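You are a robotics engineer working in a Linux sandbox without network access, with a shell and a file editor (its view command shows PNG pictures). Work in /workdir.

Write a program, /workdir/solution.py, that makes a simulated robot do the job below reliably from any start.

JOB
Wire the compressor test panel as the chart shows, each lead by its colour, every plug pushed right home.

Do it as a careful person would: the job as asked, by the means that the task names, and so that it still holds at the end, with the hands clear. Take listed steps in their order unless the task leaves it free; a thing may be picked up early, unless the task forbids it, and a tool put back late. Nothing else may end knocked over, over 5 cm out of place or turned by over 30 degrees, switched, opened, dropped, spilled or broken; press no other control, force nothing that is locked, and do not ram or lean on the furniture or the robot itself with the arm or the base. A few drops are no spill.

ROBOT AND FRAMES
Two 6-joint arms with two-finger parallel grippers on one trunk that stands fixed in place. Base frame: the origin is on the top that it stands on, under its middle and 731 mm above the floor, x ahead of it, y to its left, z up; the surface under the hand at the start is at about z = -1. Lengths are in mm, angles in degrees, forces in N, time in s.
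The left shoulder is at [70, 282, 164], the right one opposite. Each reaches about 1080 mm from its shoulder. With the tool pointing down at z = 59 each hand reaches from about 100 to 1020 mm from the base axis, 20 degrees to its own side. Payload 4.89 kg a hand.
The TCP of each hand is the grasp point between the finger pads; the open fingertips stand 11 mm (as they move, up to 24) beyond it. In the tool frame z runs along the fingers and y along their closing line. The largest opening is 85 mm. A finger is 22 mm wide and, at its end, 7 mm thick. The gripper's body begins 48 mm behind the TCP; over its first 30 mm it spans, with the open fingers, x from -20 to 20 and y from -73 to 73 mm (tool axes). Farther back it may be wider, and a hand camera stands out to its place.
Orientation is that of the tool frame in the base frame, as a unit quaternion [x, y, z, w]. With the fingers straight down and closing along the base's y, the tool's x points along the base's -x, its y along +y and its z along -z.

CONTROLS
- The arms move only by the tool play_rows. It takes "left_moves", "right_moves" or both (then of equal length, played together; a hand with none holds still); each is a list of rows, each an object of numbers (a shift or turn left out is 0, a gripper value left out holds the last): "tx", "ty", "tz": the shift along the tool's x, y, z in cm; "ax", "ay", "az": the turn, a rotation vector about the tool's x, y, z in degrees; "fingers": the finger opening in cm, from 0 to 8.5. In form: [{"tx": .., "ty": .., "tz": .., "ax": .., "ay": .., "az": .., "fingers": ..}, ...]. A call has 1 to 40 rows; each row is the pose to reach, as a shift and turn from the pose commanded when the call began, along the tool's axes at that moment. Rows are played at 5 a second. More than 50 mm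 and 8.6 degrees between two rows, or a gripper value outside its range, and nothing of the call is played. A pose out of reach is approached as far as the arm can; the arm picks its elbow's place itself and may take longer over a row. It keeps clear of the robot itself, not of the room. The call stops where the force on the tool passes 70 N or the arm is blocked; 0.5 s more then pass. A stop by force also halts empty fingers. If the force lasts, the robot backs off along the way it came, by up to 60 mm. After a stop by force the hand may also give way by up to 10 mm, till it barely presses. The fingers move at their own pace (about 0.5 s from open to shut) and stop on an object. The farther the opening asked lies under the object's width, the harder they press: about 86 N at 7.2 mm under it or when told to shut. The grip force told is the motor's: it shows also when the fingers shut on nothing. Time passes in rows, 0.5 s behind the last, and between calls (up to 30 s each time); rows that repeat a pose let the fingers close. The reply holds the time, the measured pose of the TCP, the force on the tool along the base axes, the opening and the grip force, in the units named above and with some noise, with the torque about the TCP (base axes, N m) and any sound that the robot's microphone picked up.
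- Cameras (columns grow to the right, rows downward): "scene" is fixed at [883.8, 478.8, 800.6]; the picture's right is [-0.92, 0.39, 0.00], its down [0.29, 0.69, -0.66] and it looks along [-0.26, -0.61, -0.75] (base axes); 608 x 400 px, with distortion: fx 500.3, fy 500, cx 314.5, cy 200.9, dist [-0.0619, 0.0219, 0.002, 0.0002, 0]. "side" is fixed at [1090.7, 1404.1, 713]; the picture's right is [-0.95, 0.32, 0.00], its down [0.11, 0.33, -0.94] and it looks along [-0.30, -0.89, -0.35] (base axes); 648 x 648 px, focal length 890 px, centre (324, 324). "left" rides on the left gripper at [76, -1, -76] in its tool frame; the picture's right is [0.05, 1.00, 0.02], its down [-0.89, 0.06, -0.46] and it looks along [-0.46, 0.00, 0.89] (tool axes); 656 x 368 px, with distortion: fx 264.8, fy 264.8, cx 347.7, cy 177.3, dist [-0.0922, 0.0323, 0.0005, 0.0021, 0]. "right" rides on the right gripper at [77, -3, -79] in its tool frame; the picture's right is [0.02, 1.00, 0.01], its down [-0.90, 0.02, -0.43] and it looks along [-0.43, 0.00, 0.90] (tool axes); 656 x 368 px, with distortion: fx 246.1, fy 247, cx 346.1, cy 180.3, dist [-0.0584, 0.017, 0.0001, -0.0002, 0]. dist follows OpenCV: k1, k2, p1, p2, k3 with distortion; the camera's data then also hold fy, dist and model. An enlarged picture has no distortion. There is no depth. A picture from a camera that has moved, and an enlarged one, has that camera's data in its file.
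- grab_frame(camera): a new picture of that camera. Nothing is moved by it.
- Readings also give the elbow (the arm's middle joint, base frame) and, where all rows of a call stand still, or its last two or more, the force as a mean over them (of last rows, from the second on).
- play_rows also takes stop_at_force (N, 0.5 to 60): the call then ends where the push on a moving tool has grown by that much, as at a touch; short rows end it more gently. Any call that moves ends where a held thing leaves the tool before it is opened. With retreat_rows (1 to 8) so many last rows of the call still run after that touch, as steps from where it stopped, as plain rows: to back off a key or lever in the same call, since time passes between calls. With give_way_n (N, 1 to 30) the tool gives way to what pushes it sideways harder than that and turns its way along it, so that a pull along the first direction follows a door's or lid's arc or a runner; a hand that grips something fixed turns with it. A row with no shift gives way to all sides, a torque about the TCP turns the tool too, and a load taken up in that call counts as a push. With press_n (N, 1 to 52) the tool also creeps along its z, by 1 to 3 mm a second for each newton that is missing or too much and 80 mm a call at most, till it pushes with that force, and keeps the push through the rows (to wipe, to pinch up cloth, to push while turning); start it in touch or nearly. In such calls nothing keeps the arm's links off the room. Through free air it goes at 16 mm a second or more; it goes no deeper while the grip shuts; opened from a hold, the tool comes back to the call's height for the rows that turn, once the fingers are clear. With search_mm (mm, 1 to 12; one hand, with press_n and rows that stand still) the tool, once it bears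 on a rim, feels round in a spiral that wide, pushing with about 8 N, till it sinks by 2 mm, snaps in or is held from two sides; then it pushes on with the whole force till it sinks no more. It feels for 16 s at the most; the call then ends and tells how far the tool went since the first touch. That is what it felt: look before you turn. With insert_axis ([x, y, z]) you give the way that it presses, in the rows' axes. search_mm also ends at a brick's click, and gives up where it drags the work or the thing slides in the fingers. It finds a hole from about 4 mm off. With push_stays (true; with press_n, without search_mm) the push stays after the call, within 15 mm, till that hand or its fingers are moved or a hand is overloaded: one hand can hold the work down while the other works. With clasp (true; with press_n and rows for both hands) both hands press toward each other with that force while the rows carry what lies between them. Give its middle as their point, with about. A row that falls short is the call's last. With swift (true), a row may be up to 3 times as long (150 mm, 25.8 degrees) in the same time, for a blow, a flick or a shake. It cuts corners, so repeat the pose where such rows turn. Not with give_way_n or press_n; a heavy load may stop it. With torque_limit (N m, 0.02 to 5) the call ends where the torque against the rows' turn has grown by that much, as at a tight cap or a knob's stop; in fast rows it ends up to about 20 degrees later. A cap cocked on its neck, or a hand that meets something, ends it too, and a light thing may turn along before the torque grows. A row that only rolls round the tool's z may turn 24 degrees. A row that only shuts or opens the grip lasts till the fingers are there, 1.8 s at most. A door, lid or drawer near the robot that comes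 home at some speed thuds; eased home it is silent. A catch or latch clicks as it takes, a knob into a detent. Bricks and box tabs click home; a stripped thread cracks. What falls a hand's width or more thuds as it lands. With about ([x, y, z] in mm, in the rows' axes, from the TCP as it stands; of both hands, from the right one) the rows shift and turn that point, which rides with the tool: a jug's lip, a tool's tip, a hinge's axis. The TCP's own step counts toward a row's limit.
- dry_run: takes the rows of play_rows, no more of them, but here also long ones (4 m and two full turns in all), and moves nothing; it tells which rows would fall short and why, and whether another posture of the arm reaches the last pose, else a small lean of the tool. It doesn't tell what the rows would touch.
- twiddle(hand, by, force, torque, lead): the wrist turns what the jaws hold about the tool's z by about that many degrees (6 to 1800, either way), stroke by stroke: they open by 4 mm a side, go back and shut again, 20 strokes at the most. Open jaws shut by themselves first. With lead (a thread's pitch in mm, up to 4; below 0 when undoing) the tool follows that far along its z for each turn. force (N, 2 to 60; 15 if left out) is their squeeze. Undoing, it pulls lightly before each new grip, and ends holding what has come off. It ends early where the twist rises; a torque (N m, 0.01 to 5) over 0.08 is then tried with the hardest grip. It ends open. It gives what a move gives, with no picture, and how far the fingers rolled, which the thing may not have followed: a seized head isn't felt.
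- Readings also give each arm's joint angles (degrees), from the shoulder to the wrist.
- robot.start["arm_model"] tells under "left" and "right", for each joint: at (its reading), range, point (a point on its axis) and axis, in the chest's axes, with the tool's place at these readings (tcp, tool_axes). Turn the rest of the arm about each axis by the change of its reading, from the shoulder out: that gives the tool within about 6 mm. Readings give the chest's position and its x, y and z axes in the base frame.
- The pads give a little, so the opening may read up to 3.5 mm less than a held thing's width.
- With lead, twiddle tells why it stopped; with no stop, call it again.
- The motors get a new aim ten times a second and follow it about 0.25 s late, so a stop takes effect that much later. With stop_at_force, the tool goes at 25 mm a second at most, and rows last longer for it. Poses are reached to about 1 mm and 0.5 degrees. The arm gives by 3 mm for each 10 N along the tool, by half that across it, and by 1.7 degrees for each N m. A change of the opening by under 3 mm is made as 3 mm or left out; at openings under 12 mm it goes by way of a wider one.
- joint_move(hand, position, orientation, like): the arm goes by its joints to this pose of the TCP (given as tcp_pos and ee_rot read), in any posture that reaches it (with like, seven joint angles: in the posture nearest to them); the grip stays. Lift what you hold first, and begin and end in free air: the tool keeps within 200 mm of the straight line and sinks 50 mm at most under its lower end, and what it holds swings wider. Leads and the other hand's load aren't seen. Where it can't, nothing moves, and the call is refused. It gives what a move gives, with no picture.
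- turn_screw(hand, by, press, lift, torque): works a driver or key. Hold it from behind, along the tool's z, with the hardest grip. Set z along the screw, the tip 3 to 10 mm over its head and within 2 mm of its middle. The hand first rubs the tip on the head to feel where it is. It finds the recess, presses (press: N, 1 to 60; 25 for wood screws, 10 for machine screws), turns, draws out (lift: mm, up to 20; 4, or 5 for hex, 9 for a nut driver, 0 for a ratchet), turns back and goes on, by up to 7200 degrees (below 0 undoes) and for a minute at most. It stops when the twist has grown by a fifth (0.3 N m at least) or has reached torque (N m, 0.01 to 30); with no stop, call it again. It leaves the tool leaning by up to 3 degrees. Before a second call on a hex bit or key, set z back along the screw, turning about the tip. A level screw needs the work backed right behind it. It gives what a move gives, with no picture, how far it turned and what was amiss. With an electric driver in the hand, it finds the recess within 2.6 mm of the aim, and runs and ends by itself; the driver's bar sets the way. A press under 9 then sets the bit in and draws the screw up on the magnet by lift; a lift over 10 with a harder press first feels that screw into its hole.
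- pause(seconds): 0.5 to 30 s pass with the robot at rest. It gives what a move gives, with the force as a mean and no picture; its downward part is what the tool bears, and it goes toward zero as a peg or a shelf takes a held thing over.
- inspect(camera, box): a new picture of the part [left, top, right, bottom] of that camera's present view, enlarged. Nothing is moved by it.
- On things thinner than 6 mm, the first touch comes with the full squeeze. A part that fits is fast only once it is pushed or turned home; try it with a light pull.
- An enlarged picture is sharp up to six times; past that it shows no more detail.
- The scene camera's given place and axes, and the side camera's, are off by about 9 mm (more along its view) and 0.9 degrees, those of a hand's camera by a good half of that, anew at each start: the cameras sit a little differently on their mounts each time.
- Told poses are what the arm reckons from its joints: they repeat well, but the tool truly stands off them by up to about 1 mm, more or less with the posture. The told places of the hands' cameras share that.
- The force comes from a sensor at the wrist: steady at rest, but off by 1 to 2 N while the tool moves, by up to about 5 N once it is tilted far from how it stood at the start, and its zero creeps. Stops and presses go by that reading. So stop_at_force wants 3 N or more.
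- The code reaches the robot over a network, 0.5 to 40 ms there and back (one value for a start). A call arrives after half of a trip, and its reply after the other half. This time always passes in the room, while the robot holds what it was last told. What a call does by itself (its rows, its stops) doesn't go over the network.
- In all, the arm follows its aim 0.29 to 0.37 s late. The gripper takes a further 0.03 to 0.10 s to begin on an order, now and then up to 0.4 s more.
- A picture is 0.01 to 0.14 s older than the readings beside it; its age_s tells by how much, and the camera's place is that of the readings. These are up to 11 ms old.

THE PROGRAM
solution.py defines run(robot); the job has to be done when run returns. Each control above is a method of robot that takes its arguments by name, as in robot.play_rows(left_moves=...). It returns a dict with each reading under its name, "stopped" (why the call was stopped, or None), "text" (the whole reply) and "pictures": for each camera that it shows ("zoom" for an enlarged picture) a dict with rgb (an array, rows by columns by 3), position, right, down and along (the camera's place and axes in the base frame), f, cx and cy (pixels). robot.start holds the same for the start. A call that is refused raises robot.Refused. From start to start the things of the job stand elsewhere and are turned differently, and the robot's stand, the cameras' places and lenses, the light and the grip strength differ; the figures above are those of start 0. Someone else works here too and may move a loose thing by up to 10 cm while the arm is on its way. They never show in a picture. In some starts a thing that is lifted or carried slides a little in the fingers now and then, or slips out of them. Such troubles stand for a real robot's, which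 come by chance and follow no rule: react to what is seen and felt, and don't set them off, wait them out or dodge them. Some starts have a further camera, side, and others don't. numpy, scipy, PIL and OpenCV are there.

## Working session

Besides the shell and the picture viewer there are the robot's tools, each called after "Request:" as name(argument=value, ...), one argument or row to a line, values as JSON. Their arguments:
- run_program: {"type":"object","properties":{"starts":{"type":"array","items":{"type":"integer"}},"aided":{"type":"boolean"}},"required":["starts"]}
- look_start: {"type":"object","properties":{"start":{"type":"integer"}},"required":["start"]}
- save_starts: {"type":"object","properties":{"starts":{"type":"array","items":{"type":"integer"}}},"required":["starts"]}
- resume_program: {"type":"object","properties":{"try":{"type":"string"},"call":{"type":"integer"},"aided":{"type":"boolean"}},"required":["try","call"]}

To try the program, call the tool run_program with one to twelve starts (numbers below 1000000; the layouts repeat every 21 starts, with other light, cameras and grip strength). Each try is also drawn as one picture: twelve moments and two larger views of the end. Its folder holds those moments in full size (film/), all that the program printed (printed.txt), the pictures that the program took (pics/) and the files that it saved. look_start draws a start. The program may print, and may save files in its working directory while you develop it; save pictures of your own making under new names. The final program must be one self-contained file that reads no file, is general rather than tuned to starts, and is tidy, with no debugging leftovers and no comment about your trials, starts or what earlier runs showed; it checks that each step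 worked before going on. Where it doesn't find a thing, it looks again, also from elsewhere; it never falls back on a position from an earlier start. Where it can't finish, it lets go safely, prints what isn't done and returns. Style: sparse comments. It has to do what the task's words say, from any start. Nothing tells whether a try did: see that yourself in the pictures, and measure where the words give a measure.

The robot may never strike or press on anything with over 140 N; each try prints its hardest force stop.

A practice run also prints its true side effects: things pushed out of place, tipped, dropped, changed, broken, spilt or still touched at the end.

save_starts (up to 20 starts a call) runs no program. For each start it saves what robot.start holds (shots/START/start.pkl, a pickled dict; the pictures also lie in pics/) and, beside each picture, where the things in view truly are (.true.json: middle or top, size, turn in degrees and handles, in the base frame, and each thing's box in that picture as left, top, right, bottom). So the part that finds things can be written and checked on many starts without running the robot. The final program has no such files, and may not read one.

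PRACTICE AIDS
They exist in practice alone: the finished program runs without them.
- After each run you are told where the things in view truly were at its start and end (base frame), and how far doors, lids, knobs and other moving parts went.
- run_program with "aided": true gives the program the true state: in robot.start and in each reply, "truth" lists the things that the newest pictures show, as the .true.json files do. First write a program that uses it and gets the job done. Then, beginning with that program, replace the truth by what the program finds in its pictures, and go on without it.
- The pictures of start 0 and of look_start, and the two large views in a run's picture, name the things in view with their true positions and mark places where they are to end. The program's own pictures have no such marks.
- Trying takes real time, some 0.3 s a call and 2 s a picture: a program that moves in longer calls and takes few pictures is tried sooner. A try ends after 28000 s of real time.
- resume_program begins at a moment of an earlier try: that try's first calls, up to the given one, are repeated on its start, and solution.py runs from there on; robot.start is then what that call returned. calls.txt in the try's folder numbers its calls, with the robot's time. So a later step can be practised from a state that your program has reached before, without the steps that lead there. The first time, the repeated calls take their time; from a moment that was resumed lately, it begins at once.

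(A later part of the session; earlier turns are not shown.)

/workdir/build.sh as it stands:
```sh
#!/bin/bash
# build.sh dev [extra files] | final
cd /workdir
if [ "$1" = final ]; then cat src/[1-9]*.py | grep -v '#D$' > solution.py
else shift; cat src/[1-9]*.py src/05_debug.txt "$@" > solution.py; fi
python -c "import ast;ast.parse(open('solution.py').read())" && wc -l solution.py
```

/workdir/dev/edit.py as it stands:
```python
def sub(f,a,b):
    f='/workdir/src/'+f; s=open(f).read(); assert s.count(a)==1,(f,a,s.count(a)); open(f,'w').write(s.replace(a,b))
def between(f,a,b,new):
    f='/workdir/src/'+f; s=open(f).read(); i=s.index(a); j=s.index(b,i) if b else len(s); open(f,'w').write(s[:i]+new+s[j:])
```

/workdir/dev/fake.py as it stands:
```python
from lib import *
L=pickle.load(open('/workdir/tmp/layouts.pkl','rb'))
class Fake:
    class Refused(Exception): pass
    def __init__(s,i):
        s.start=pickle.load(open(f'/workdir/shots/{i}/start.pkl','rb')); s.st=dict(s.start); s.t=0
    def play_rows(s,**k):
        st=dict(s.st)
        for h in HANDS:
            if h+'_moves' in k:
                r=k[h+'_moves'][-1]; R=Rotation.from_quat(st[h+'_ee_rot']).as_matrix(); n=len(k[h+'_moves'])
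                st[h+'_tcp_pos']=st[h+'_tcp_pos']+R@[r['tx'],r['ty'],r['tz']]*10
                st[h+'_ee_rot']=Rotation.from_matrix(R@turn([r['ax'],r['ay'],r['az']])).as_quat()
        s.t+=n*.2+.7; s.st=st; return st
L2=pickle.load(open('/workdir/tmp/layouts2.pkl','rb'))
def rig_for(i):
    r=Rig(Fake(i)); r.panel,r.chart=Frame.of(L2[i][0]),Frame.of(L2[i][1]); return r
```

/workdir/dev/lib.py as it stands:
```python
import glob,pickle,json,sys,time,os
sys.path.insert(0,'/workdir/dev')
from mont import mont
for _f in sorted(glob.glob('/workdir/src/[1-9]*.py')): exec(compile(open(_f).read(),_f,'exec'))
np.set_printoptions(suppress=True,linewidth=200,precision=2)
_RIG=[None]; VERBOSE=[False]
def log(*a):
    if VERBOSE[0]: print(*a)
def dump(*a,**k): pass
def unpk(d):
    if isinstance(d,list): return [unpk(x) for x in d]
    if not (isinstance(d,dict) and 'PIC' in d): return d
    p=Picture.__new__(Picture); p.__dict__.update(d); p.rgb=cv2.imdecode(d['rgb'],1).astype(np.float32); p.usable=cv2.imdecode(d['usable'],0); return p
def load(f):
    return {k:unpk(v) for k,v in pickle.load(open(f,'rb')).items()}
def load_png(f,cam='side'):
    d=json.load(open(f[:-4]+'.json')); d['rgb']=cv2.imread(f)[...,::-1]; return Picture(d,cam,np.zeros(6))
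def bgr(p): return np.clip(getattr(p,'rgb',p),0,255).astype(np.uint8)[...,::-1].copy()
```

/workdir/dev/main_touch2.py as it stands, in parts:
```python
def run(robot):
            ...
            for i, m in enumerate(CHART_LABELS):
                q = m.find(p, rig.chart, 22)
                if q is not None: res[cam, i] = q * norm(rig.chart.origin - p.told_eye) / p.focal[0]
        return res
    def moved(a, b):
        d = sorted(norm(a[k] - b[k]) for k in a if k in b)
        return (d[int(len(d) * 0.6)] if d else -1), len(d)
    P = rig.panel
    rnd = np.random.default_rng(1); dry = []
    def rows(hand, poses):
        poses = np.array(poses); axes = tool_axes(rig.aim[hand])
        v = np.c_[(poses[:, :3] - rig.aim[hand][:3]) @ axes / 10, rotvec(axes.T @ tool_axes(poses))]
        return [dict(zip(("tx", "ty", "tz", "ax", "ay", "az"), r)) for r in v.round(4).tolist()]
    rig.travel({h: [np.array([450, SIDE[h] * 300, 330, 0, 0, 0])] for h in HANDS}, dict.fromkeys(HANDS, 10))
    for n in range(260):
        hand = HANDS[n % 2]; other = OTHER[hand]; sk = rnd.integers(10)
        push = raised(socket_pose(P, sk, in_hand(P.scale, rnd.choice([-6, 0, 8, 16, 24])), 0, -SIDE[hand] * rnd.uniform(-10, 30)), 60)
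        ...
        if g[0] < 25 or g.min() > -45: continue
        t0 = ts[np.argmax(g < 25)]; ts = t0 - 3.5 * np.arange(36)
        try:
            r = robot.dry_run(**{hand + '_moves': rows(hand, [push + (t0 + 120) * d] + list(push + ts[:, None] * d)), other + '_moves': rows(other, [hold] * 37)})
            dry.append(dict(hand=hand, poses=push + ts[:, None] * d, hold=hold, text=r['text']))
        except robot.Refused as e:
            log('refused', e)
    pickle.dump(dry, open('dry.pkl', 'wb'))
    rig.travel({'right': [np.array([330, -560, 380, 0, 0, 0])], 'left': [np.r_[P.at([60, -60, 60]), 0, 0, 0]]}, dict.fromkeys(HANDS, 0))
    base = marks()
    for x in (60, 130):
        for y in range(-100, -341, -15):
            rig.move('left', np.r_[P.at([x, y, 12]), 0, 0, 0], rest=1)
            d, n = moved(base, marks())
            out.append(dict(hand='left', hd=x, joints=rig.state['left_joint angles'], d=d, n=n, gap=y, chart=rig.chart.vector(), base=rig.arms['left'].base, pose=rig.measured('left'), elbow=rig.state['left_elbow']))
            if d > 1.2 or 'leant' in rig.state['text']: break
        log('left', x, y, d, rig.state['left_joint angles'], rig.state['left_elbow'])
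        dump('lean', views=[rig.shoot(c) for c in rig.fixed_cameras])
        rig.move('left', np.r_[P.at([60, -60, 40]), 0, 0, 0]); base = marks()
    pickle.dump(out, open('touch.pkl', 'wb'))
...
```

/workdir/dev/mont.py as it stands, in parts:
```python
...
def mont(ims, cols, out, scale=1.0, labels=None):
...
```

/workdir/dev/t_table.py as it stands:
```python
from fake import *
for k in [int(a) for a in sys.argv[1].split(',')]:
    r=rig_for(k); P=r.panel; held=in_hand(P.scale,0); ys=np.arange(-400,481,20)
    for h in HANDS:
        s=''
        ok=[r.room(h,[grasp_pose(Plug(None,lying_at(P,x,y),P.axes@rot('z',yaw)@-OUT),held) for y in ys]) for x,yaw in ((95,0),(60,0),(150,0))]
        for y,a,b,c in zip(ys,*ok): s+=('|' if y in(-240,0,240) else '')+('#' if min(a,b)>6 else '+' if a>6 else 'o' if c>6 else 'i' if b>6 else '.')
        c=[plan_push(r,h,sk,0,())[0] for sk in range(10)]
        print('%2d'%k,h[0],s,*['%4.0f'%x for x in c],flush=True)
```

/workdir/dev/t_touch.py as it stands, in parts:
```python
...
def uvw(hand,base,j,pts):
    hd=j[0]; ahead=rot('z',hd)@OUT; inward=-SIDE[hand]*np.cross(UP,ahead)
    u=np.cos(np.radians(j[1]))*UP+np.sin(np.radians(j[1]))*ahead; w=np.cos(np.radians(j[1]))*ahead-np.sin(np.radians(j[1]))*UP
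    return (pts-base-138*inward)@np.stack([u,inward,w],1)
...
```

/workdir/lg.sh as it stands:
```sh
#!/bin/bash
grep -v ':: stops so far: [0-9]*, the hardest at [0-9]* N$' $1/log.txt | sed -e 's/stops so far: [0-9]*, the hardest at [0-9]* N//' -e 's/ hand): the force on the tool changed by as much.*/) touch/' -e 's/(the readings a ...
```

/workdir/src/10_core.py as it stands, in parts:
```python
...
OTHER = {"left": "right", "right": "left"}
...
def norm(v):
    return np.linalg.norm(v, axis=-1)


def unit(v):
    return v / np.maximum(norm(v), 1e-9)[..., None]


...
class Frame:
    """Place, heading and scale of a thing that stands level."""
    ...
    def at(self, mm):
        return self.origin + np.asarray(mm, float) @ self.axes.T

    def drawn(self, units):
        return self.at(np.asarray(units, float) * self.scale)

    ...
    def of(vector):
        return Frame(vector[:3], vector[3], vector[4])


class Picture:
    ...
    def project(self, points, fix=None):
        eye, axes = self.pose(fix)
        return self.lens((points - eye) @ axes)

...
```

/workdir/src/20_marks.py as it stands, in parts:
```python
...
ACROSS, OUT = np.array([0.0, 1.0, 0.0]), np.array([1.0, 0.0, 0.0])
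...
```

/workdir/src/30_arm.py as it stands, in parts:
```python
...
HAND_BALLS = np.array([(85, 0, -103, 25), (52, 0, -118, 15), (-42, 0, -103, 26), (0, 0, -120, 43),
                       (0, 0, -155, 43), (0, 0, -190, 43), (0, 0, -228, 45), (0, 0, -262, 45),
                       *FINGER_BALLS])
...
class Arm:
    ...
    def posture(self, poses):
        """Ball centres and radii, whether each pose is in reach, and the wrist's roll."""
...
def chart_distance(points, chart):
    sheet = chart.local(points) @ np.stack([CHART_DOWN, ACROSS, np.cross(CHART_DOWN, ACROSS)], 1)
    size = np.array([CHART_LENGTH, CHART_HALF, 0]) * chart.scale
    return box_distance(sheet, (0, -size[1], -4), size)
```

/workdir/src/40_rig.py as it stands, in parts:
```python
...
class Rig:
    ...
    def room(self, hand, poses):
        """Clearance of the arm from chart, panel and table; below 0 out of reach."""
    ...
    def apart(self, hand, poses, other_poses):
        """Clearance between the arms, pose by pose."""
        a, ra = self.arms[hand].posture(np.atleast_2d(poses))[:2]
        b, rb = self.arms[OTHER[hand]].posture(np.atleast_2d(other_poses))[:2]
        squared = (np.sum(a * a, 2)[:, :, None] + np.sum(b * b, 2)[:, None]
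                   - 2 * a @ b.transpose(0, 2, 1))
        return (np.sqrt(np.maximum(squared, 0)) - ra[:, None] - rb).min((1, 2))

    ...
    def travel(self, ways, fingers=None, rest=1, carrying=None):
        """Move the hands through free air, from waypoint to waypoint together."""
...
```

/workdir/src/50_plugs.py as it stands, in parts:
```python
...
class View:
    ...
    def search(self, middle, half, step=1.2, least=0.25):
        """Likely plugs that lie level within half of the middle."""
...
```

View /workdir/tmp/m.png

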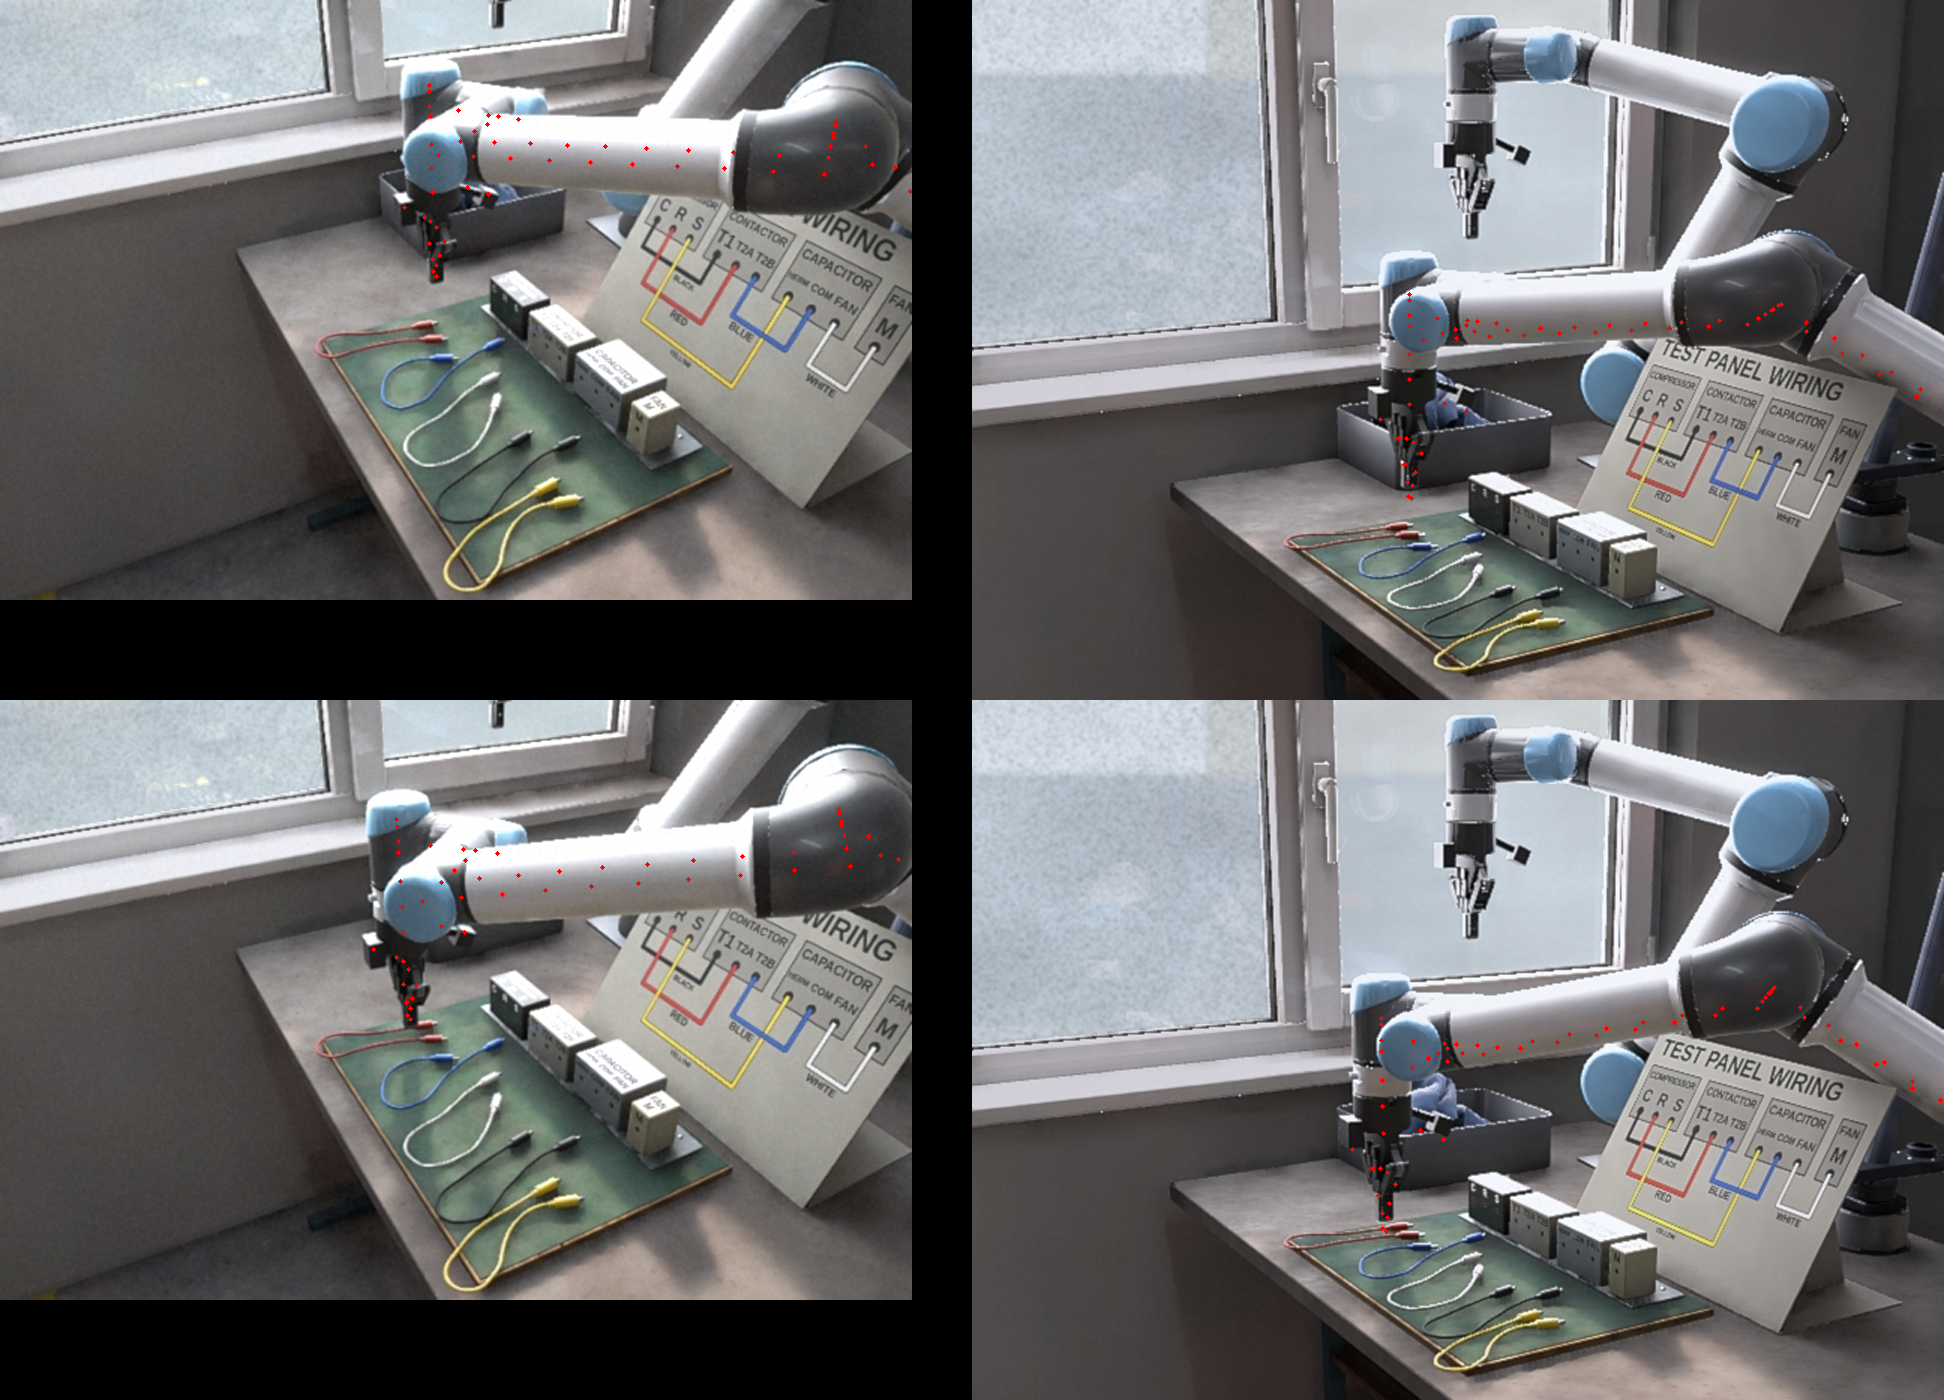

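```bash
cd /workdir/dev; sed -i "s/hd=j\[0\]; ahead/hd=-SIDE[hand]*j[0]; ahead/" t_touch.py; python t_touch.py 019; python - <<'EOF'
from t_touch import *
import re
D=pickle.load(open('/workdir/runs/019_start17/touch.pkl','rb'))
r=rig_for(17)
def edge(hand,base,j,ch):
    q=uvw(hand,base,j,ch.drawn(np.arange(-210,211,1)[:,None]*ACROSS)); return [q[np.abs(q[:,1]-v).argmin()].round().astype(int).tolist() for v in (-90,-60,-30,0,30,60)]
for d in [x for x in D if x['hd']==60][-2:]+D[-2:]:
    b=r.arms['left'].posture(d['pose'][None])[0][0]
    print(d['gap'],edge('left',d['base'],d['joints'],Frame.of(d['chart'])), (b[30]+b[40])/2-d['elbow'])
print('12:',edge('left',r.arms['left'].base,[54.2,65.19],rig_for(12).chart))
print('0:',edge('left',r.arms['left'].base,[31.7,56],rig_for(0).chart))
res=[]
for k in (12,17):
  r=rig_for(k)
  for d in pickle.load(open(f'/workdir/runs/019_start{k}/dry.pkl','rb')):
    m=re.search(r'\(row (\d+): the arm would meet the other arm; short by ([\d.]+)',d['text'])
    if m and int(m[1])>2:
        i=int(m[1])-2; p=d['poses'][i]+(d['poses'][0]-d['poses'][1])*min(float(m[2]),3.5)/3.5*0.5
    elif 'every row' in d['text']: p=d['poses'][-1]
    else: print(d['text'][-150:]); continue
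    A,ra=r.arms[d['hand']].posture(p[None])[:2]; B,rb=r.arms[OTHER[d['hand']]].posture(d['hold'][None])[:2]
    G=norm(A[0][:,None]-B[0][None])-ra[:,None]-rb; i,j=sorted(np.unravel_index(G.argmin(),G.shape))
    res.append((bool(m),i,j,G.min(),d['hand'],p,d['hold'],d['poses'][:int(m[1])-3] if m else d['poses']))
pickle.dump(res,open('/workdir/tmp/dry.pkl','wb'))
def grp(i): return 'upper' if i<27 else 'elbow' if i<30 else 'fore' if i<50 else 'w1' if i<53 else 'w2' if i<57 else 'cap' if i==57 else 'cam' if i<61 else 'body' if i<66 else 'finger'
from collections import defaultdict
T=defaultdict(list)
for hit,i,j,g,*_ in res: T[hit,grp(i),grp(j)].append(g)
for k in sorted(T): print(k,len(T[k]),np.percentile(T[k],[0,25,50,75,100]).round())
EOF
```

```text
019_start17 ('left', 60) HIT  gap -250 [48.9 62.8] | tube r 51 [295. -28.  43.] [144   0] | housing r 247 [244. -74.  37.] [210  21] | corner [247. -66.  18.]
019_start17 ('left', 130) free gap -175 [42.3 58.8] | tube r 46 [254. -23.  40.] [184   0] | housing r 239 [235. -45.  41.] [210  12] | corner [237. -40.  30.]
-235 [[247, -64, 20], [252, -60, 23], [289, -30, 42], [326, 0, 62], [362, 30, 81], [399, 60, 100]] [ 0.21 -0.24  0.37]
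-250 [[247, -66, 18], [255, -60, 22], [292, -30, 41], [330, 0, 61], [367, 30, 80], [404, 60, 99]] [-0.24  0.6   0.65]
-160 [[235, -37, 39], [235, -37, 39], [241, -30, 43], [268, 0, 61], [295, 30, 79], [323, 60, 97]] [-0.31  0.24 -0.1 ]
-175 [[237, -40, 30], [237, -40, 30], [247, -30, 36], [275, 0, 54], [304, 30, 71], [332, 60, 88]] [ 0.4   0.04 -0.38]
12: [[335, -82, 51], [353, -60, 59], [378, -30, 71], [403, 0, 82], [428, 30, 94], [453, 60, 105]]
0: [[251, -3, 49], [251, -3, 49], [251, -3, 49], [253, 0, 50], [269, 30, 60], [284, 60, 71]]
 mm and 0.0 degrees; no clear posture reaches the last pose from here; it does with the tool turned by [-30.0, 3.0, -3.0] degrees about the base axes)
0 mm and 2.0 degrees; no clear posture reaches the last pose from here; it does with the tool turned by [-15.0, 2.0, 2.0] degrees about the base axes)
 34, 35, 36, 37 (row 1: joint 3 at its end (1 is at the shoulder); short by 30.0 mm and 2.0 degrees; another posture of the arm reaches the last pose)
0 mm and 2.0 degrees; no clear posture reaches the last pose from here; it does with the tool turned by [-30.0, 3.0, 0.0] degrees about the base axes)
w 1, 35, 36, 37 (row 1: joint 3 at its end (1 is at the shoulder); short by 13.0 mm and 1.0 degrees; another posture of the arm reaches the last pose)
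 mm and 1.0 degrees; no clear posture reaches the last pose from here; it does with the tool turned by [-15.0, 2.0, -2.0] degrees about the base axes)
ll short: row 1 (row 1: joint 3 at its end (1 is at the shoulder); short by 23.0 mm and 1.0 degrees; another posture of the arm reaches the last pose)
 mm and 3.0 degrees; no clear posture reaches the last pose from here; it does with the tool turned by [-27.0, 3.0, 12.0] degrees about the base axes)
0 mm and 1.0 degrees; no clear posture reaches the last pose from here; it does with the tool turned by [-15.0, 2.0, 0.0] degrees about the base axes)
 34, 35, 36, 37 (row 1: joint 3 at its end (1 is at the shoulder); short by 93.0 mm and 2.0 degrees; another posture of the arm reaches the last pose)
0 mm and 1.0 degrees; no clear posture reaches the last pose from here; it does with the tool turned by [-14.0, 1.0, 6.0] degrees about the base axes)
short: row 1, 2 (row 1: joint 3 at its end (1 is at the shoulder); short by 93.0 mm and 2.0 degrees; another posture of the arm reaches the last pose)
 34, 35, 36, 37 (row 14: joint 3 at its end (1 is at the shoulder); short by 6.0 mm and 0.0 degrees; no clear posture reaches the last pose from here)
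short: row 1, 2 (row 1: joint 3 at its end (1 is at the shoulder); short by 23.0 mm and 1.0 degrees; no clear posture reaches the last pose from here)
0 mm and 2.0 degrees; no clear posture reaches the last pose from here; it does with the tool turned by [-15.0, 2.0, 0.0] degrees about the base axes)
0 mm and 2.0 degrees; no clear posture reaches the last pose from here; it does with the tool turned by [-29.0, 4.0, 4.0] degrees about the base axes)
 34, 35, 36, 37 (row 1: joint 3 at its end (1 is at the shoulder); short by 37.0 mm and 1.0 degrees; another posture of the arm reaches the last pose)
0 mm and 2.0 degrees; no clear posture reaches the last pose from here; it does with the tool turned by [-30.0, 3.0, 4.0] degrees about the base axes)
 34, 35, 36, 37 (row 1: joint 3 at its end (1 is at the shoulder); short by 31.0 mm and 1.0 degrees; another posture of the arm reaches the last pose)
 mm and 1.0 degrees; no clear posture reaches the last pose from here; it does with the tool turned by [-15.0, -1.0, 2.0] degrees about the base axes)
hort: row 1, 2 (row 1: joint 3 at its end (1 is at the shoulder); short by 119.0 mm and 3.0 degrees; another posture of the arm reaches the last pose)
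 mm and 1.0 degrees; no clear posture reaches the last pose from here; it does with the tool turned by [-15.0, -2.0, 2.0] degrees about the base axes)
(False, 'body', 'finger') 29 [-52. -43. -40. -28. -20.]
(False, 'cam', 'body') 30 [-52. -45. -43. -37. -30.]
(False, 'cam', 'finger') 30 [-46. -42. -37. -30. -13.]
(False, 'finger', 'finger') 10 [-46. -36. -34. -31. -19.]
(True, 'body', 'finger') 37 [-58. -43. -37. -25. -13.]
(True, 'cam', 'body') 30 [-55. -45. -36. -32. -25.]
(True, 'cam', 'cam') 8 [-31. -29. -25. -20. -15.]
(True, 'cam', 'finger') 76 [-49. -37. -32. -26. -14.]
(True, 'cap', 'cap') 4 [-21. -21. -20. -19. -18.]
(True, 'finger', 'finger') 2 [-31. -30. -30. -29. -29.]
(True, 'w2', 'body') 33 [-18. -15. -14. -13. -11.]
(True, 'w2', 'cap') 21 [-33. -20. -18. -16. -14.]
(True, 'w2', 'w2') 12 [-19. -16. -15. -15. -14.]
```

```bash
cd /workdir/dev; python - <<'EOF'
from fake import *
fs=sorted(glob.glob('/workdir/runs/014_start12/film/*.png'))
ims=[cv2.imread(fs[i]) for i in (0,7,8,9,10,11)]
mont(ims,3,'/workdir/tmp/m.png',1,[os.path.basename(fs[i]) for i in (0,7,8,9,10,11)])
for f in sorted(glob.glob('/workdir/runs/014_start12/d04*hover.pkl')):
    d=pickle.load(open(f,'rb')); print(f[-14:],d['time'],d['aim'],d['chart'])
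EOF
```

```text
d040_hover.pkl 485.4 {'left': array([587.27,   9.74, 106.78, -99.27,  -0.  ,   0.  ]), 'right': array([ 475.28, -192.85,  265.44,   -4.68,    3.28,   -6.71])} [162.06 -82.42 258.62 -11.69   1.  ]
d045_hover.pkl 570.4 {'left': array([ 525.71, -311.95,  119.44,   40.41,    0.  ,   -0.  ]), 'right': array([ 260.  , -150.  ,  189.27,  144.46,   -9.56,   -5.39])} [162.06 -82.42 258.62 -11.69   1.  ]
d048_hover.pkl 608.2 {'left': array([ 551.7 , -240.97,  121.46,   29.79,    0.  ,   -0.  ]), 'right': array([ 320.  , -195.  ,  369.29,   -4.74,    3.27,   -6.71])} [162.06 -82.42 258.62 -11.69   1.  ]
```

View /workdir/tmp/m.png

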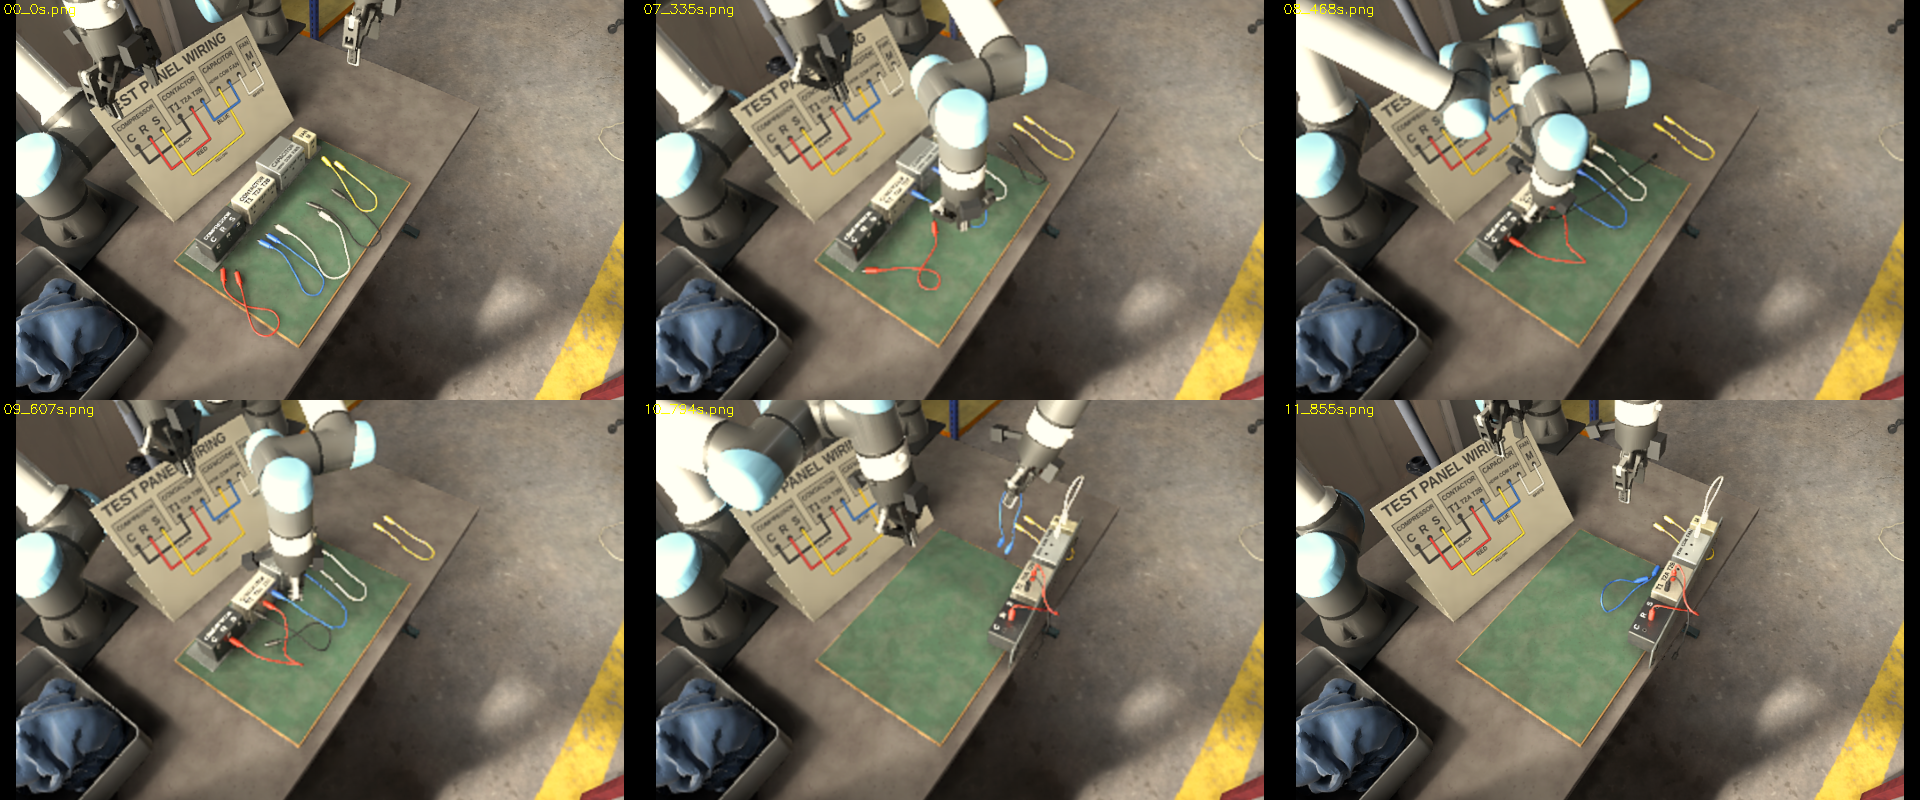

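```bash
cd /workdir/dev; python - <<'EOF'
from edit import *
between('30_arm.py','        top, rim = shoulder + upper','        balls = [a[:, None]','''        top, cap = shoulder + upper, 20 * inward
        collar, cuff = 80 * unit(upper), 80 * unit(first - elbow)
        links = [(self.base + 0 * cap, shoulder + cap, 4, 64, 64), (shoulder, shoulder + collar, 3, 62, 63),
                 (shoulder + 1.5 * collar, top - 1.5 * collar, 8, 47, 47), (top - collar, top, 3, 63, 63),
                 (elbow, top + cap, 4, 66, 66), (elbow + cuff / 2, elbow + cuff, 2, 62, 60),
                 (elbow + 1.5 * cuff, first, 9, 45, 44), (first - cap, second, 5, 44, 44),
                 (second - 20 * unit(hinge), wrist, 5, 44, 44), (wrist - 20 * pointing, wrist, 1, 45, 45)]
''')
EOF
python - <<'EOF'
from fake import *
r=rig_for(12); res=pickle.load(open('/workdir/tmp/dry.pkl','rb'))
from collections import defaultdict
T=defaultdict(list); n=len(r.arms['left'].posture(r.aim['left'][None])[1])-len(HAND_BALLS)
for hit,_,_,_,h,p,hold,_ in res:
    A,ra=r.arms[h].posture(p[None])[:2]; B,rb=r.arms[OTHER[h]].posture(hold[None])[:2]
    G=norm(A[0][:,None]-B[0][None])-ra[:,None]-rb; ij=sorted(np.unravel_index(G.argmin(),G.shape))
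    if hit: T[tuple('arm' if i<n else 'hand' for i in ij)].append(G.min())
for k in sorted(T): print(k,len(T[k]),np.percentile(T[k],[0,25,50,75,100]).round())
for f in sorted(glob.glob('/workdir/runs/01[89]*/touch.pkl')):
    D=pickle.load(open(f,'rb')); r=rig_for(int(f.split('start')[1].split('/')[0]))
    for key in dict.fromkeys((d['hand'],d['hd']) for d in D):
        ds=[d for d in D if (d['hand'],d['hd'])==key]; d=next((x for x in ds if x['d']>0.08),ds[-1]); r.chart=Frame.of(d['chart'])
        print(f.split('/')[-2],key,d['d']>0.08,r.room(d['hand'],d['pose']))
print(rig_for(12).room('left',np.array([[484.36,-347.44,38,40.13,4.47,-5.3]])))
EOF
cd ..; python - <<'EOF'
s=open('dev/main_touch2.py').read()
a=s.index("    rnd = np.random"); b=s.index("    rig.travel({'right': [np.array([330, -560")
s=s[:a]+s[b:].replace("[330, -560, 380, 0, 0, 0]","[330, -330, 560, 0, 0, 0]").replace("for x in (60, 130)","for x in (60, 150)")
open('dev/main_touch2.py','w').write(s)
EOF
./build.sh dev dev/main_touch2.py; cd dev; python - <<'EOF'
from fake import *
for k in (12,15):
    r=rig_for(k); w=np.array([330,-330,560,0,0,0.]); ps=np.array([np.r_[r.panel.at([60,y,12]),0,0,0] for y in range(-100,-341,-30)])
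    print(r.room('right',w), r.apart('left',ps,w), r.room('left',ps))
EOF
```

```text
('arm', 'arm') 13 [-14. -12. -10.  -5.  -3.]
('arm', 'hand') 43 [-19. -10.  -6.  -5.  -2.]
('hand', 'hand') 167 [-58. -39. -32. -24.  -7.]
018_start12 ('right', 6) True [-6.39]
018_start12 ('right', 18) False [-3.2]
018_start12 ('right', 30) False [12.37]
018_start15 ('right', 6) True [-4.08]
018_start15 ('right', 18) False [-3.91]
018_start15 ('right', 30) False [13.31]
018_start4 ('right', -4) True [-3.14]
018_start4 ('right', 6) False [-9.45]
018_start4 ('right', 18) False [3.9]
018_start4 ('right', 30) False [4.2]
019_start17 ('left', 60) True [-1.26]
019_start17 ('left', 130) False [-1.73]
[13.63]
1774 solution.py
[2.12] [224.79 220.3  214.72 190.   144.72 139.04 134.02 129.6  125.73] [  65.81   46.61   23.52 -500.   -500.   -500.   -500.   -500.   -500.  ]
[-4.99] [216.08 211.44 207.49 188.55 141.6  136.07 131.22 127.   123.37] [  71.6    53.31   31.64 -500.   -500.   -500.   -500.   -500.   -500.  ]
```

```bash
cd /workdir; python - <<'EOF'
s=open('dev/main_touch2.py').read()
s=s.replace("[330, -330, 560, 0, 0, 0]","[300, -290, 480, 0, 0, 0]").replace("range(-100, -341, -15)","range(-110, -221, -6)")
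open('dev/main_touch2.py','w').write(s)
EOF
./build.sh dev dev/main_touch2.py; cd dev; python - <<'EOF'
from fake import *
r=rig_for(12); w=np.array([300,-290,480,0,0,0.]); ps=np.array([np.r_[r.panel.at([60,y,12]),0,0,0] for y in range(-100,-221,-20)])
print(r.room('right',w), r.apart('left',ps,w), r.room('left',ps))
EOF
(python t_table.py 0,1,2,3,4,5,6,7,8,9 > ../tmp/a.txt &  python t_table.py 10,11,12,13,14,15,16,17,18,19 > ../tmp/b.txt; wait); cat ../tmp/a.txt ../tmp/b.txt | grep -E '^( 0| 4| 5| 6| 8| 9|11|12|13|14|15|17|18)'
```

```text
1774 solution.py
[29.87] [165.07 157.95 152.19 147.91 145.23 144.23 143.97] [  65.81   53.38   39.42   23.52    2.09 -500.   -500.  ]
 0 l .......i|############|############|#############  239  134   88   79   79   88   79   79   88   79
 0 r ########|############|############|###i.........   88   79   79   88   79   79   88   79   99  239
 4 l ........|i###########|############|#############  169  156  108   84   79   87   79   79   87   79
 4 r ........|...i########|############|#####ii......  125  110   96   88   79   79   87   79   98  242
 5 l ....####|############|############|###+o........  103  102  103   81   78   85   78   78   85   78
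 5 r .......#|############|############|#############   95   86   79   85   78   78   85   78   95  226
 6 l ..i#####|############|############|##o..........   99   95   96   88   76   83   76   76   83   76
 6 r ........|i###########|############|#############  110   92   80   83   76   76   83   76   90  204
 8 l ..######|############|############|#o...........  106  106   95   87   87   90   87   87   90   87
 8 r .....i##|############|############|#############   90   88   87   90   87   87   90   87  108  212
 9 l ........|i###########|############|#############  138  148   96   81   78   84   78   78   84   78
 9 r ........|..ii########|############|######ii.....  119  107   91   87   78   78   84   78   92  230
11 l ........|..##########|############|#############  222  147   95   87   87   90   87   87   90   87
11 r .......#|############|############|#########i...   90   87   87   90   87   87   90   87  109  248
12 l ........|....ii######|############|#############  278  291  220  159  134  113  101   92   90   83
12 r ........|............|..ii########|######iiii...  inf  inf  inf  203  170  147  125  121  162  347
13 l ........|..ii########|############|#############  347  221  178  134  115  107   89   86   92   86
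13 r ........|...........i|i###########|######iii....  inf  inf  207  158  140  125  104  103  142  306
14 l ...ii###|############|############|####i........  222  132   87   79   79   87   79   79   87   80
14 r ########|############|###########i|i............   87   79   79   87   79   79   87   79   97  200
15 l ........|....i#######|############|#############  290  254  224  160  124  104   97   91   87   77
15 r ........|............|....iii#####|###iiiii.....  inf  inf  inf  inf  209  176  142  130  167  316
17 l ........|.ii#########|############|#############  234  146   97   91   91   92   91   91   92   91
17 r ########|############|############|#########ii..   92   91   91   92   91   91   92   91  112  255
18 l ########|############|##########..|.............  105   95   95   81   79   88   79   79   88   87
18 r ........|############|############|#############   98   88   81   88   79   79   88   79   99  226
```

Request:
run_program(
  starts=[12],
  aided=true,
)

```text
start 12: the program ran to its end; ended at 46 s after 76 calls; force stops 0; side effects: none; picture: runs/020_start12/film.png
truly, at the start (base frame, mm): black test lead middle [642.0, -139.0, 8.0]; black bullet plug middle [535.0, -139.0, 11.0], turned 93.0 degrees; black bullet plug middle [568.0, -84.0, 11.0], turned 76.0 degrees; red test lead middle [542.0, -417.0, 8.0]; red bullet plug middle [480.0, -371.0, 11.0], turned 47.0 degrees; red bullet plug middle [448.0, -380.0, 11.0], turned 37.0 degrees; yellow test lead middle [599.0, -52.0, 8.0]; yellow bullet plug middle [498.0, -7.0, 11.0], turned 62.0 degrees; yellow bullet plug middle [534.0, -5.0, 11.0], turned 71.0 degrees; blue test lead middle [582.0, -291.0, 8.0]; blue bullet plug middle [487.0, -277.0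, 11.0], turned 89.0 degrees; blue bullet plug middle [494.0, -256.0, 11.0], turned 84.0 degrees; white test lead middle [617.0, -231.0, 8.0]; white bullet plug middle [500.0, -228.0, 11.0], turned 86.0 degrees; white bullet plug middle [569.0, -154.0, 11.0], turned 79.0 degrees; wiring chart middle [215.0, -94.0, 126.0], turned 78.0 degrees
truly, at the end (base frame, mm): black test lead middle [642.0, -139.0, 8.0]; black bullet plug middle [535.0, -139.0, 11.0], turned 93.0 degrees; black bullet plug middle [568.0, -84.0, 11.0], turned 76.0 degrees; red test lead middle [542.0, -417.0, 8.0]; red bullet plug middle [480.0, -371.0, 11.0], turned 47.0 degrees; red bullet plug middle [448.0, -380.0, 11.0], turned 37.0 degrees; yellow test lead middle [599.0, -52.0, 8.0]; yellow bullet plug middle [498.0, -7.0, 11.0], turned 62.0 degrees; yellow bullet plug middle [534.0, -5.0, 11.0], turned 71.0 degrees; blue test lead middle [582.0, -291.0, 8.0]; blue bullet plug middle [487.0, -277.0, 11.0], turned 89.0 degrees; blue bullet plug middle [494.0, -256.0, 11.0], turned 84.0 degrees; white test lead middle [617.0, -231.0, 8.0]; white bullet plug middle [500.0, -228.0, 11.0], turned 86.0 degrees; white bullet plug middle [569.0, -154.0, 11.0], turned 79.0 degrees; compressor test panel middle [407.0, -173.0, 39.0], turned 84.0 degrees
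```

```bash
cd /workdir && ./lg.sh runs/020_start12 300 | grep -vE 'cal|rough|:: hardest' | head -20; cd dev; python - <<'EOF'
from fake import *
r=rig_for(12)
for d in pickle.load(open('/workdir/runs/020_start12/touch.pkl','rb')):
    b,rad=r.arms['left'].posture(d['pose'][None])[:2]; g=(chart_distance(b,Frame.of(d['chart']))-rad)[0]
    print((d['hd'],d['gap'],round(float(g.min())),int(g.argmin()),round(float(d['d']),1)),end=' ')
EOF
```

```text
23.9 withdrawn [([207.97]), ([91.51])]
38.9 :: the left upper arm leant on something, up to 4 N
38.9 left 60 -170 0.01 [52.4, 64.5, 0.0, 32.7, 97.2, 90.1, 52.4] [287.9, 111.9, 347.0]
41.8 :: the left upper arm leant on something, up to 73 N hardest press of base, trunk or arm so far: 70 N stopped in row 4 (left hand): the arm was blocked (upper arm on something outside); the commanded pose is now the measured one
41.8 left 150 -110 1.7 [45.8, 64.5, 0.0, 31.4, 95.8, 90.2, 45.7] [323.1, 139.9, 346.8]
43.2 :: the left upper arm leant on something, up to 34 N hardest press of base, trunk or arm so far: 70 N
45.8 withdrawn [([194.06]), ([91.51])]
(60, -110, 60, 15, 0.0) (60, -116, 56, 15, 0.0) (60, -122, 52, 15, 0.0) (60, -128, 48, 15, 0.0) (60, -134, 44, 15, 0.0) (60, -140, 39, 15, 0.0) (60, -146, 35, 15, 0.0) (60, -152, 30, 15, 0.0) (60, -158, 25, 15, 0.0) (60, -164, 20, 15, 0.0) (60, -170, 14, 15, 0.0) (150, -110, -5, 15, 1.7) 
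```

```bash
cd /workdir/dev; python - <<'EOF'
from t_touch import *
def edge(k,j):
    r=rig_for(k); q=uvw('left',r.arms['left'].base,j,r.chart.drawn(np.arange(-210,211,1)[:,None]*ACROSS)); return [q[np.abs(q[:,1]-v).argmin()].round().astype(int).tolist() for v in (-90,-60,-40,-20,0,30)]
for k,j in ((12,(52.4,64.5)),(12,(45.8,64.5)),(12,(54.2,65.19)),(17,(48.9,62.8)),(17,(42.3,58.8))): print(k,j,edge(k,j))
ims=[]
for f in sorted(glob.glob('/workdir/runs/020_start12/d*lean.pkl')):
    d=load(f); r=rig_for(12)
    for p in d['views']:
        c=p.project(r.chart.drawn([0,200,0])).astype(int); im=np.pad(bgr(p),((130,130),(130,130),(0,0)))[max(c[1],0):c[1]+260,max(c[0],0):c[0]+260]
        if im.size: ims.append(cv2.resize(im,None,fx=2,fy=2,interpolation=cv2.INTER_CUBIC))
mont(ims,4,'/workdir/tmp/m.png',1,['']*len(ims))
EOF
```

```text
12 (52.4, 64.5) [[333, -71, 54], [341, -60, 58], [357, -40, 65], [373, -20, 73], [388, 0, 80], [411, 30, 91]]
12 (45.8, 64.5) [[324, -35, 50], [324, -35, 50], [324, -35, 50], [333, -20, 54], [345, 0, 60], [363, 30, 68]]
12 (54.2, 65.19) [[335, -82, 51], [353, -60, 59], [369, -40, 66], [386, -20, 74], [403, 0, 82], [428, 30, 93]]
17 (48.9, 62.8) [[247, -66, 18], [255, -60, 22], [280, -40, 35], [305, -20, 48], [330, 0, 61], [368, 30, 80]]
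17 (42.3, 58.8) [[237, -41, 31], [237, -41, 31], [238, -40, 31], [257, -20, 42], [275, 0, 54], [304, 30, 71]]
```

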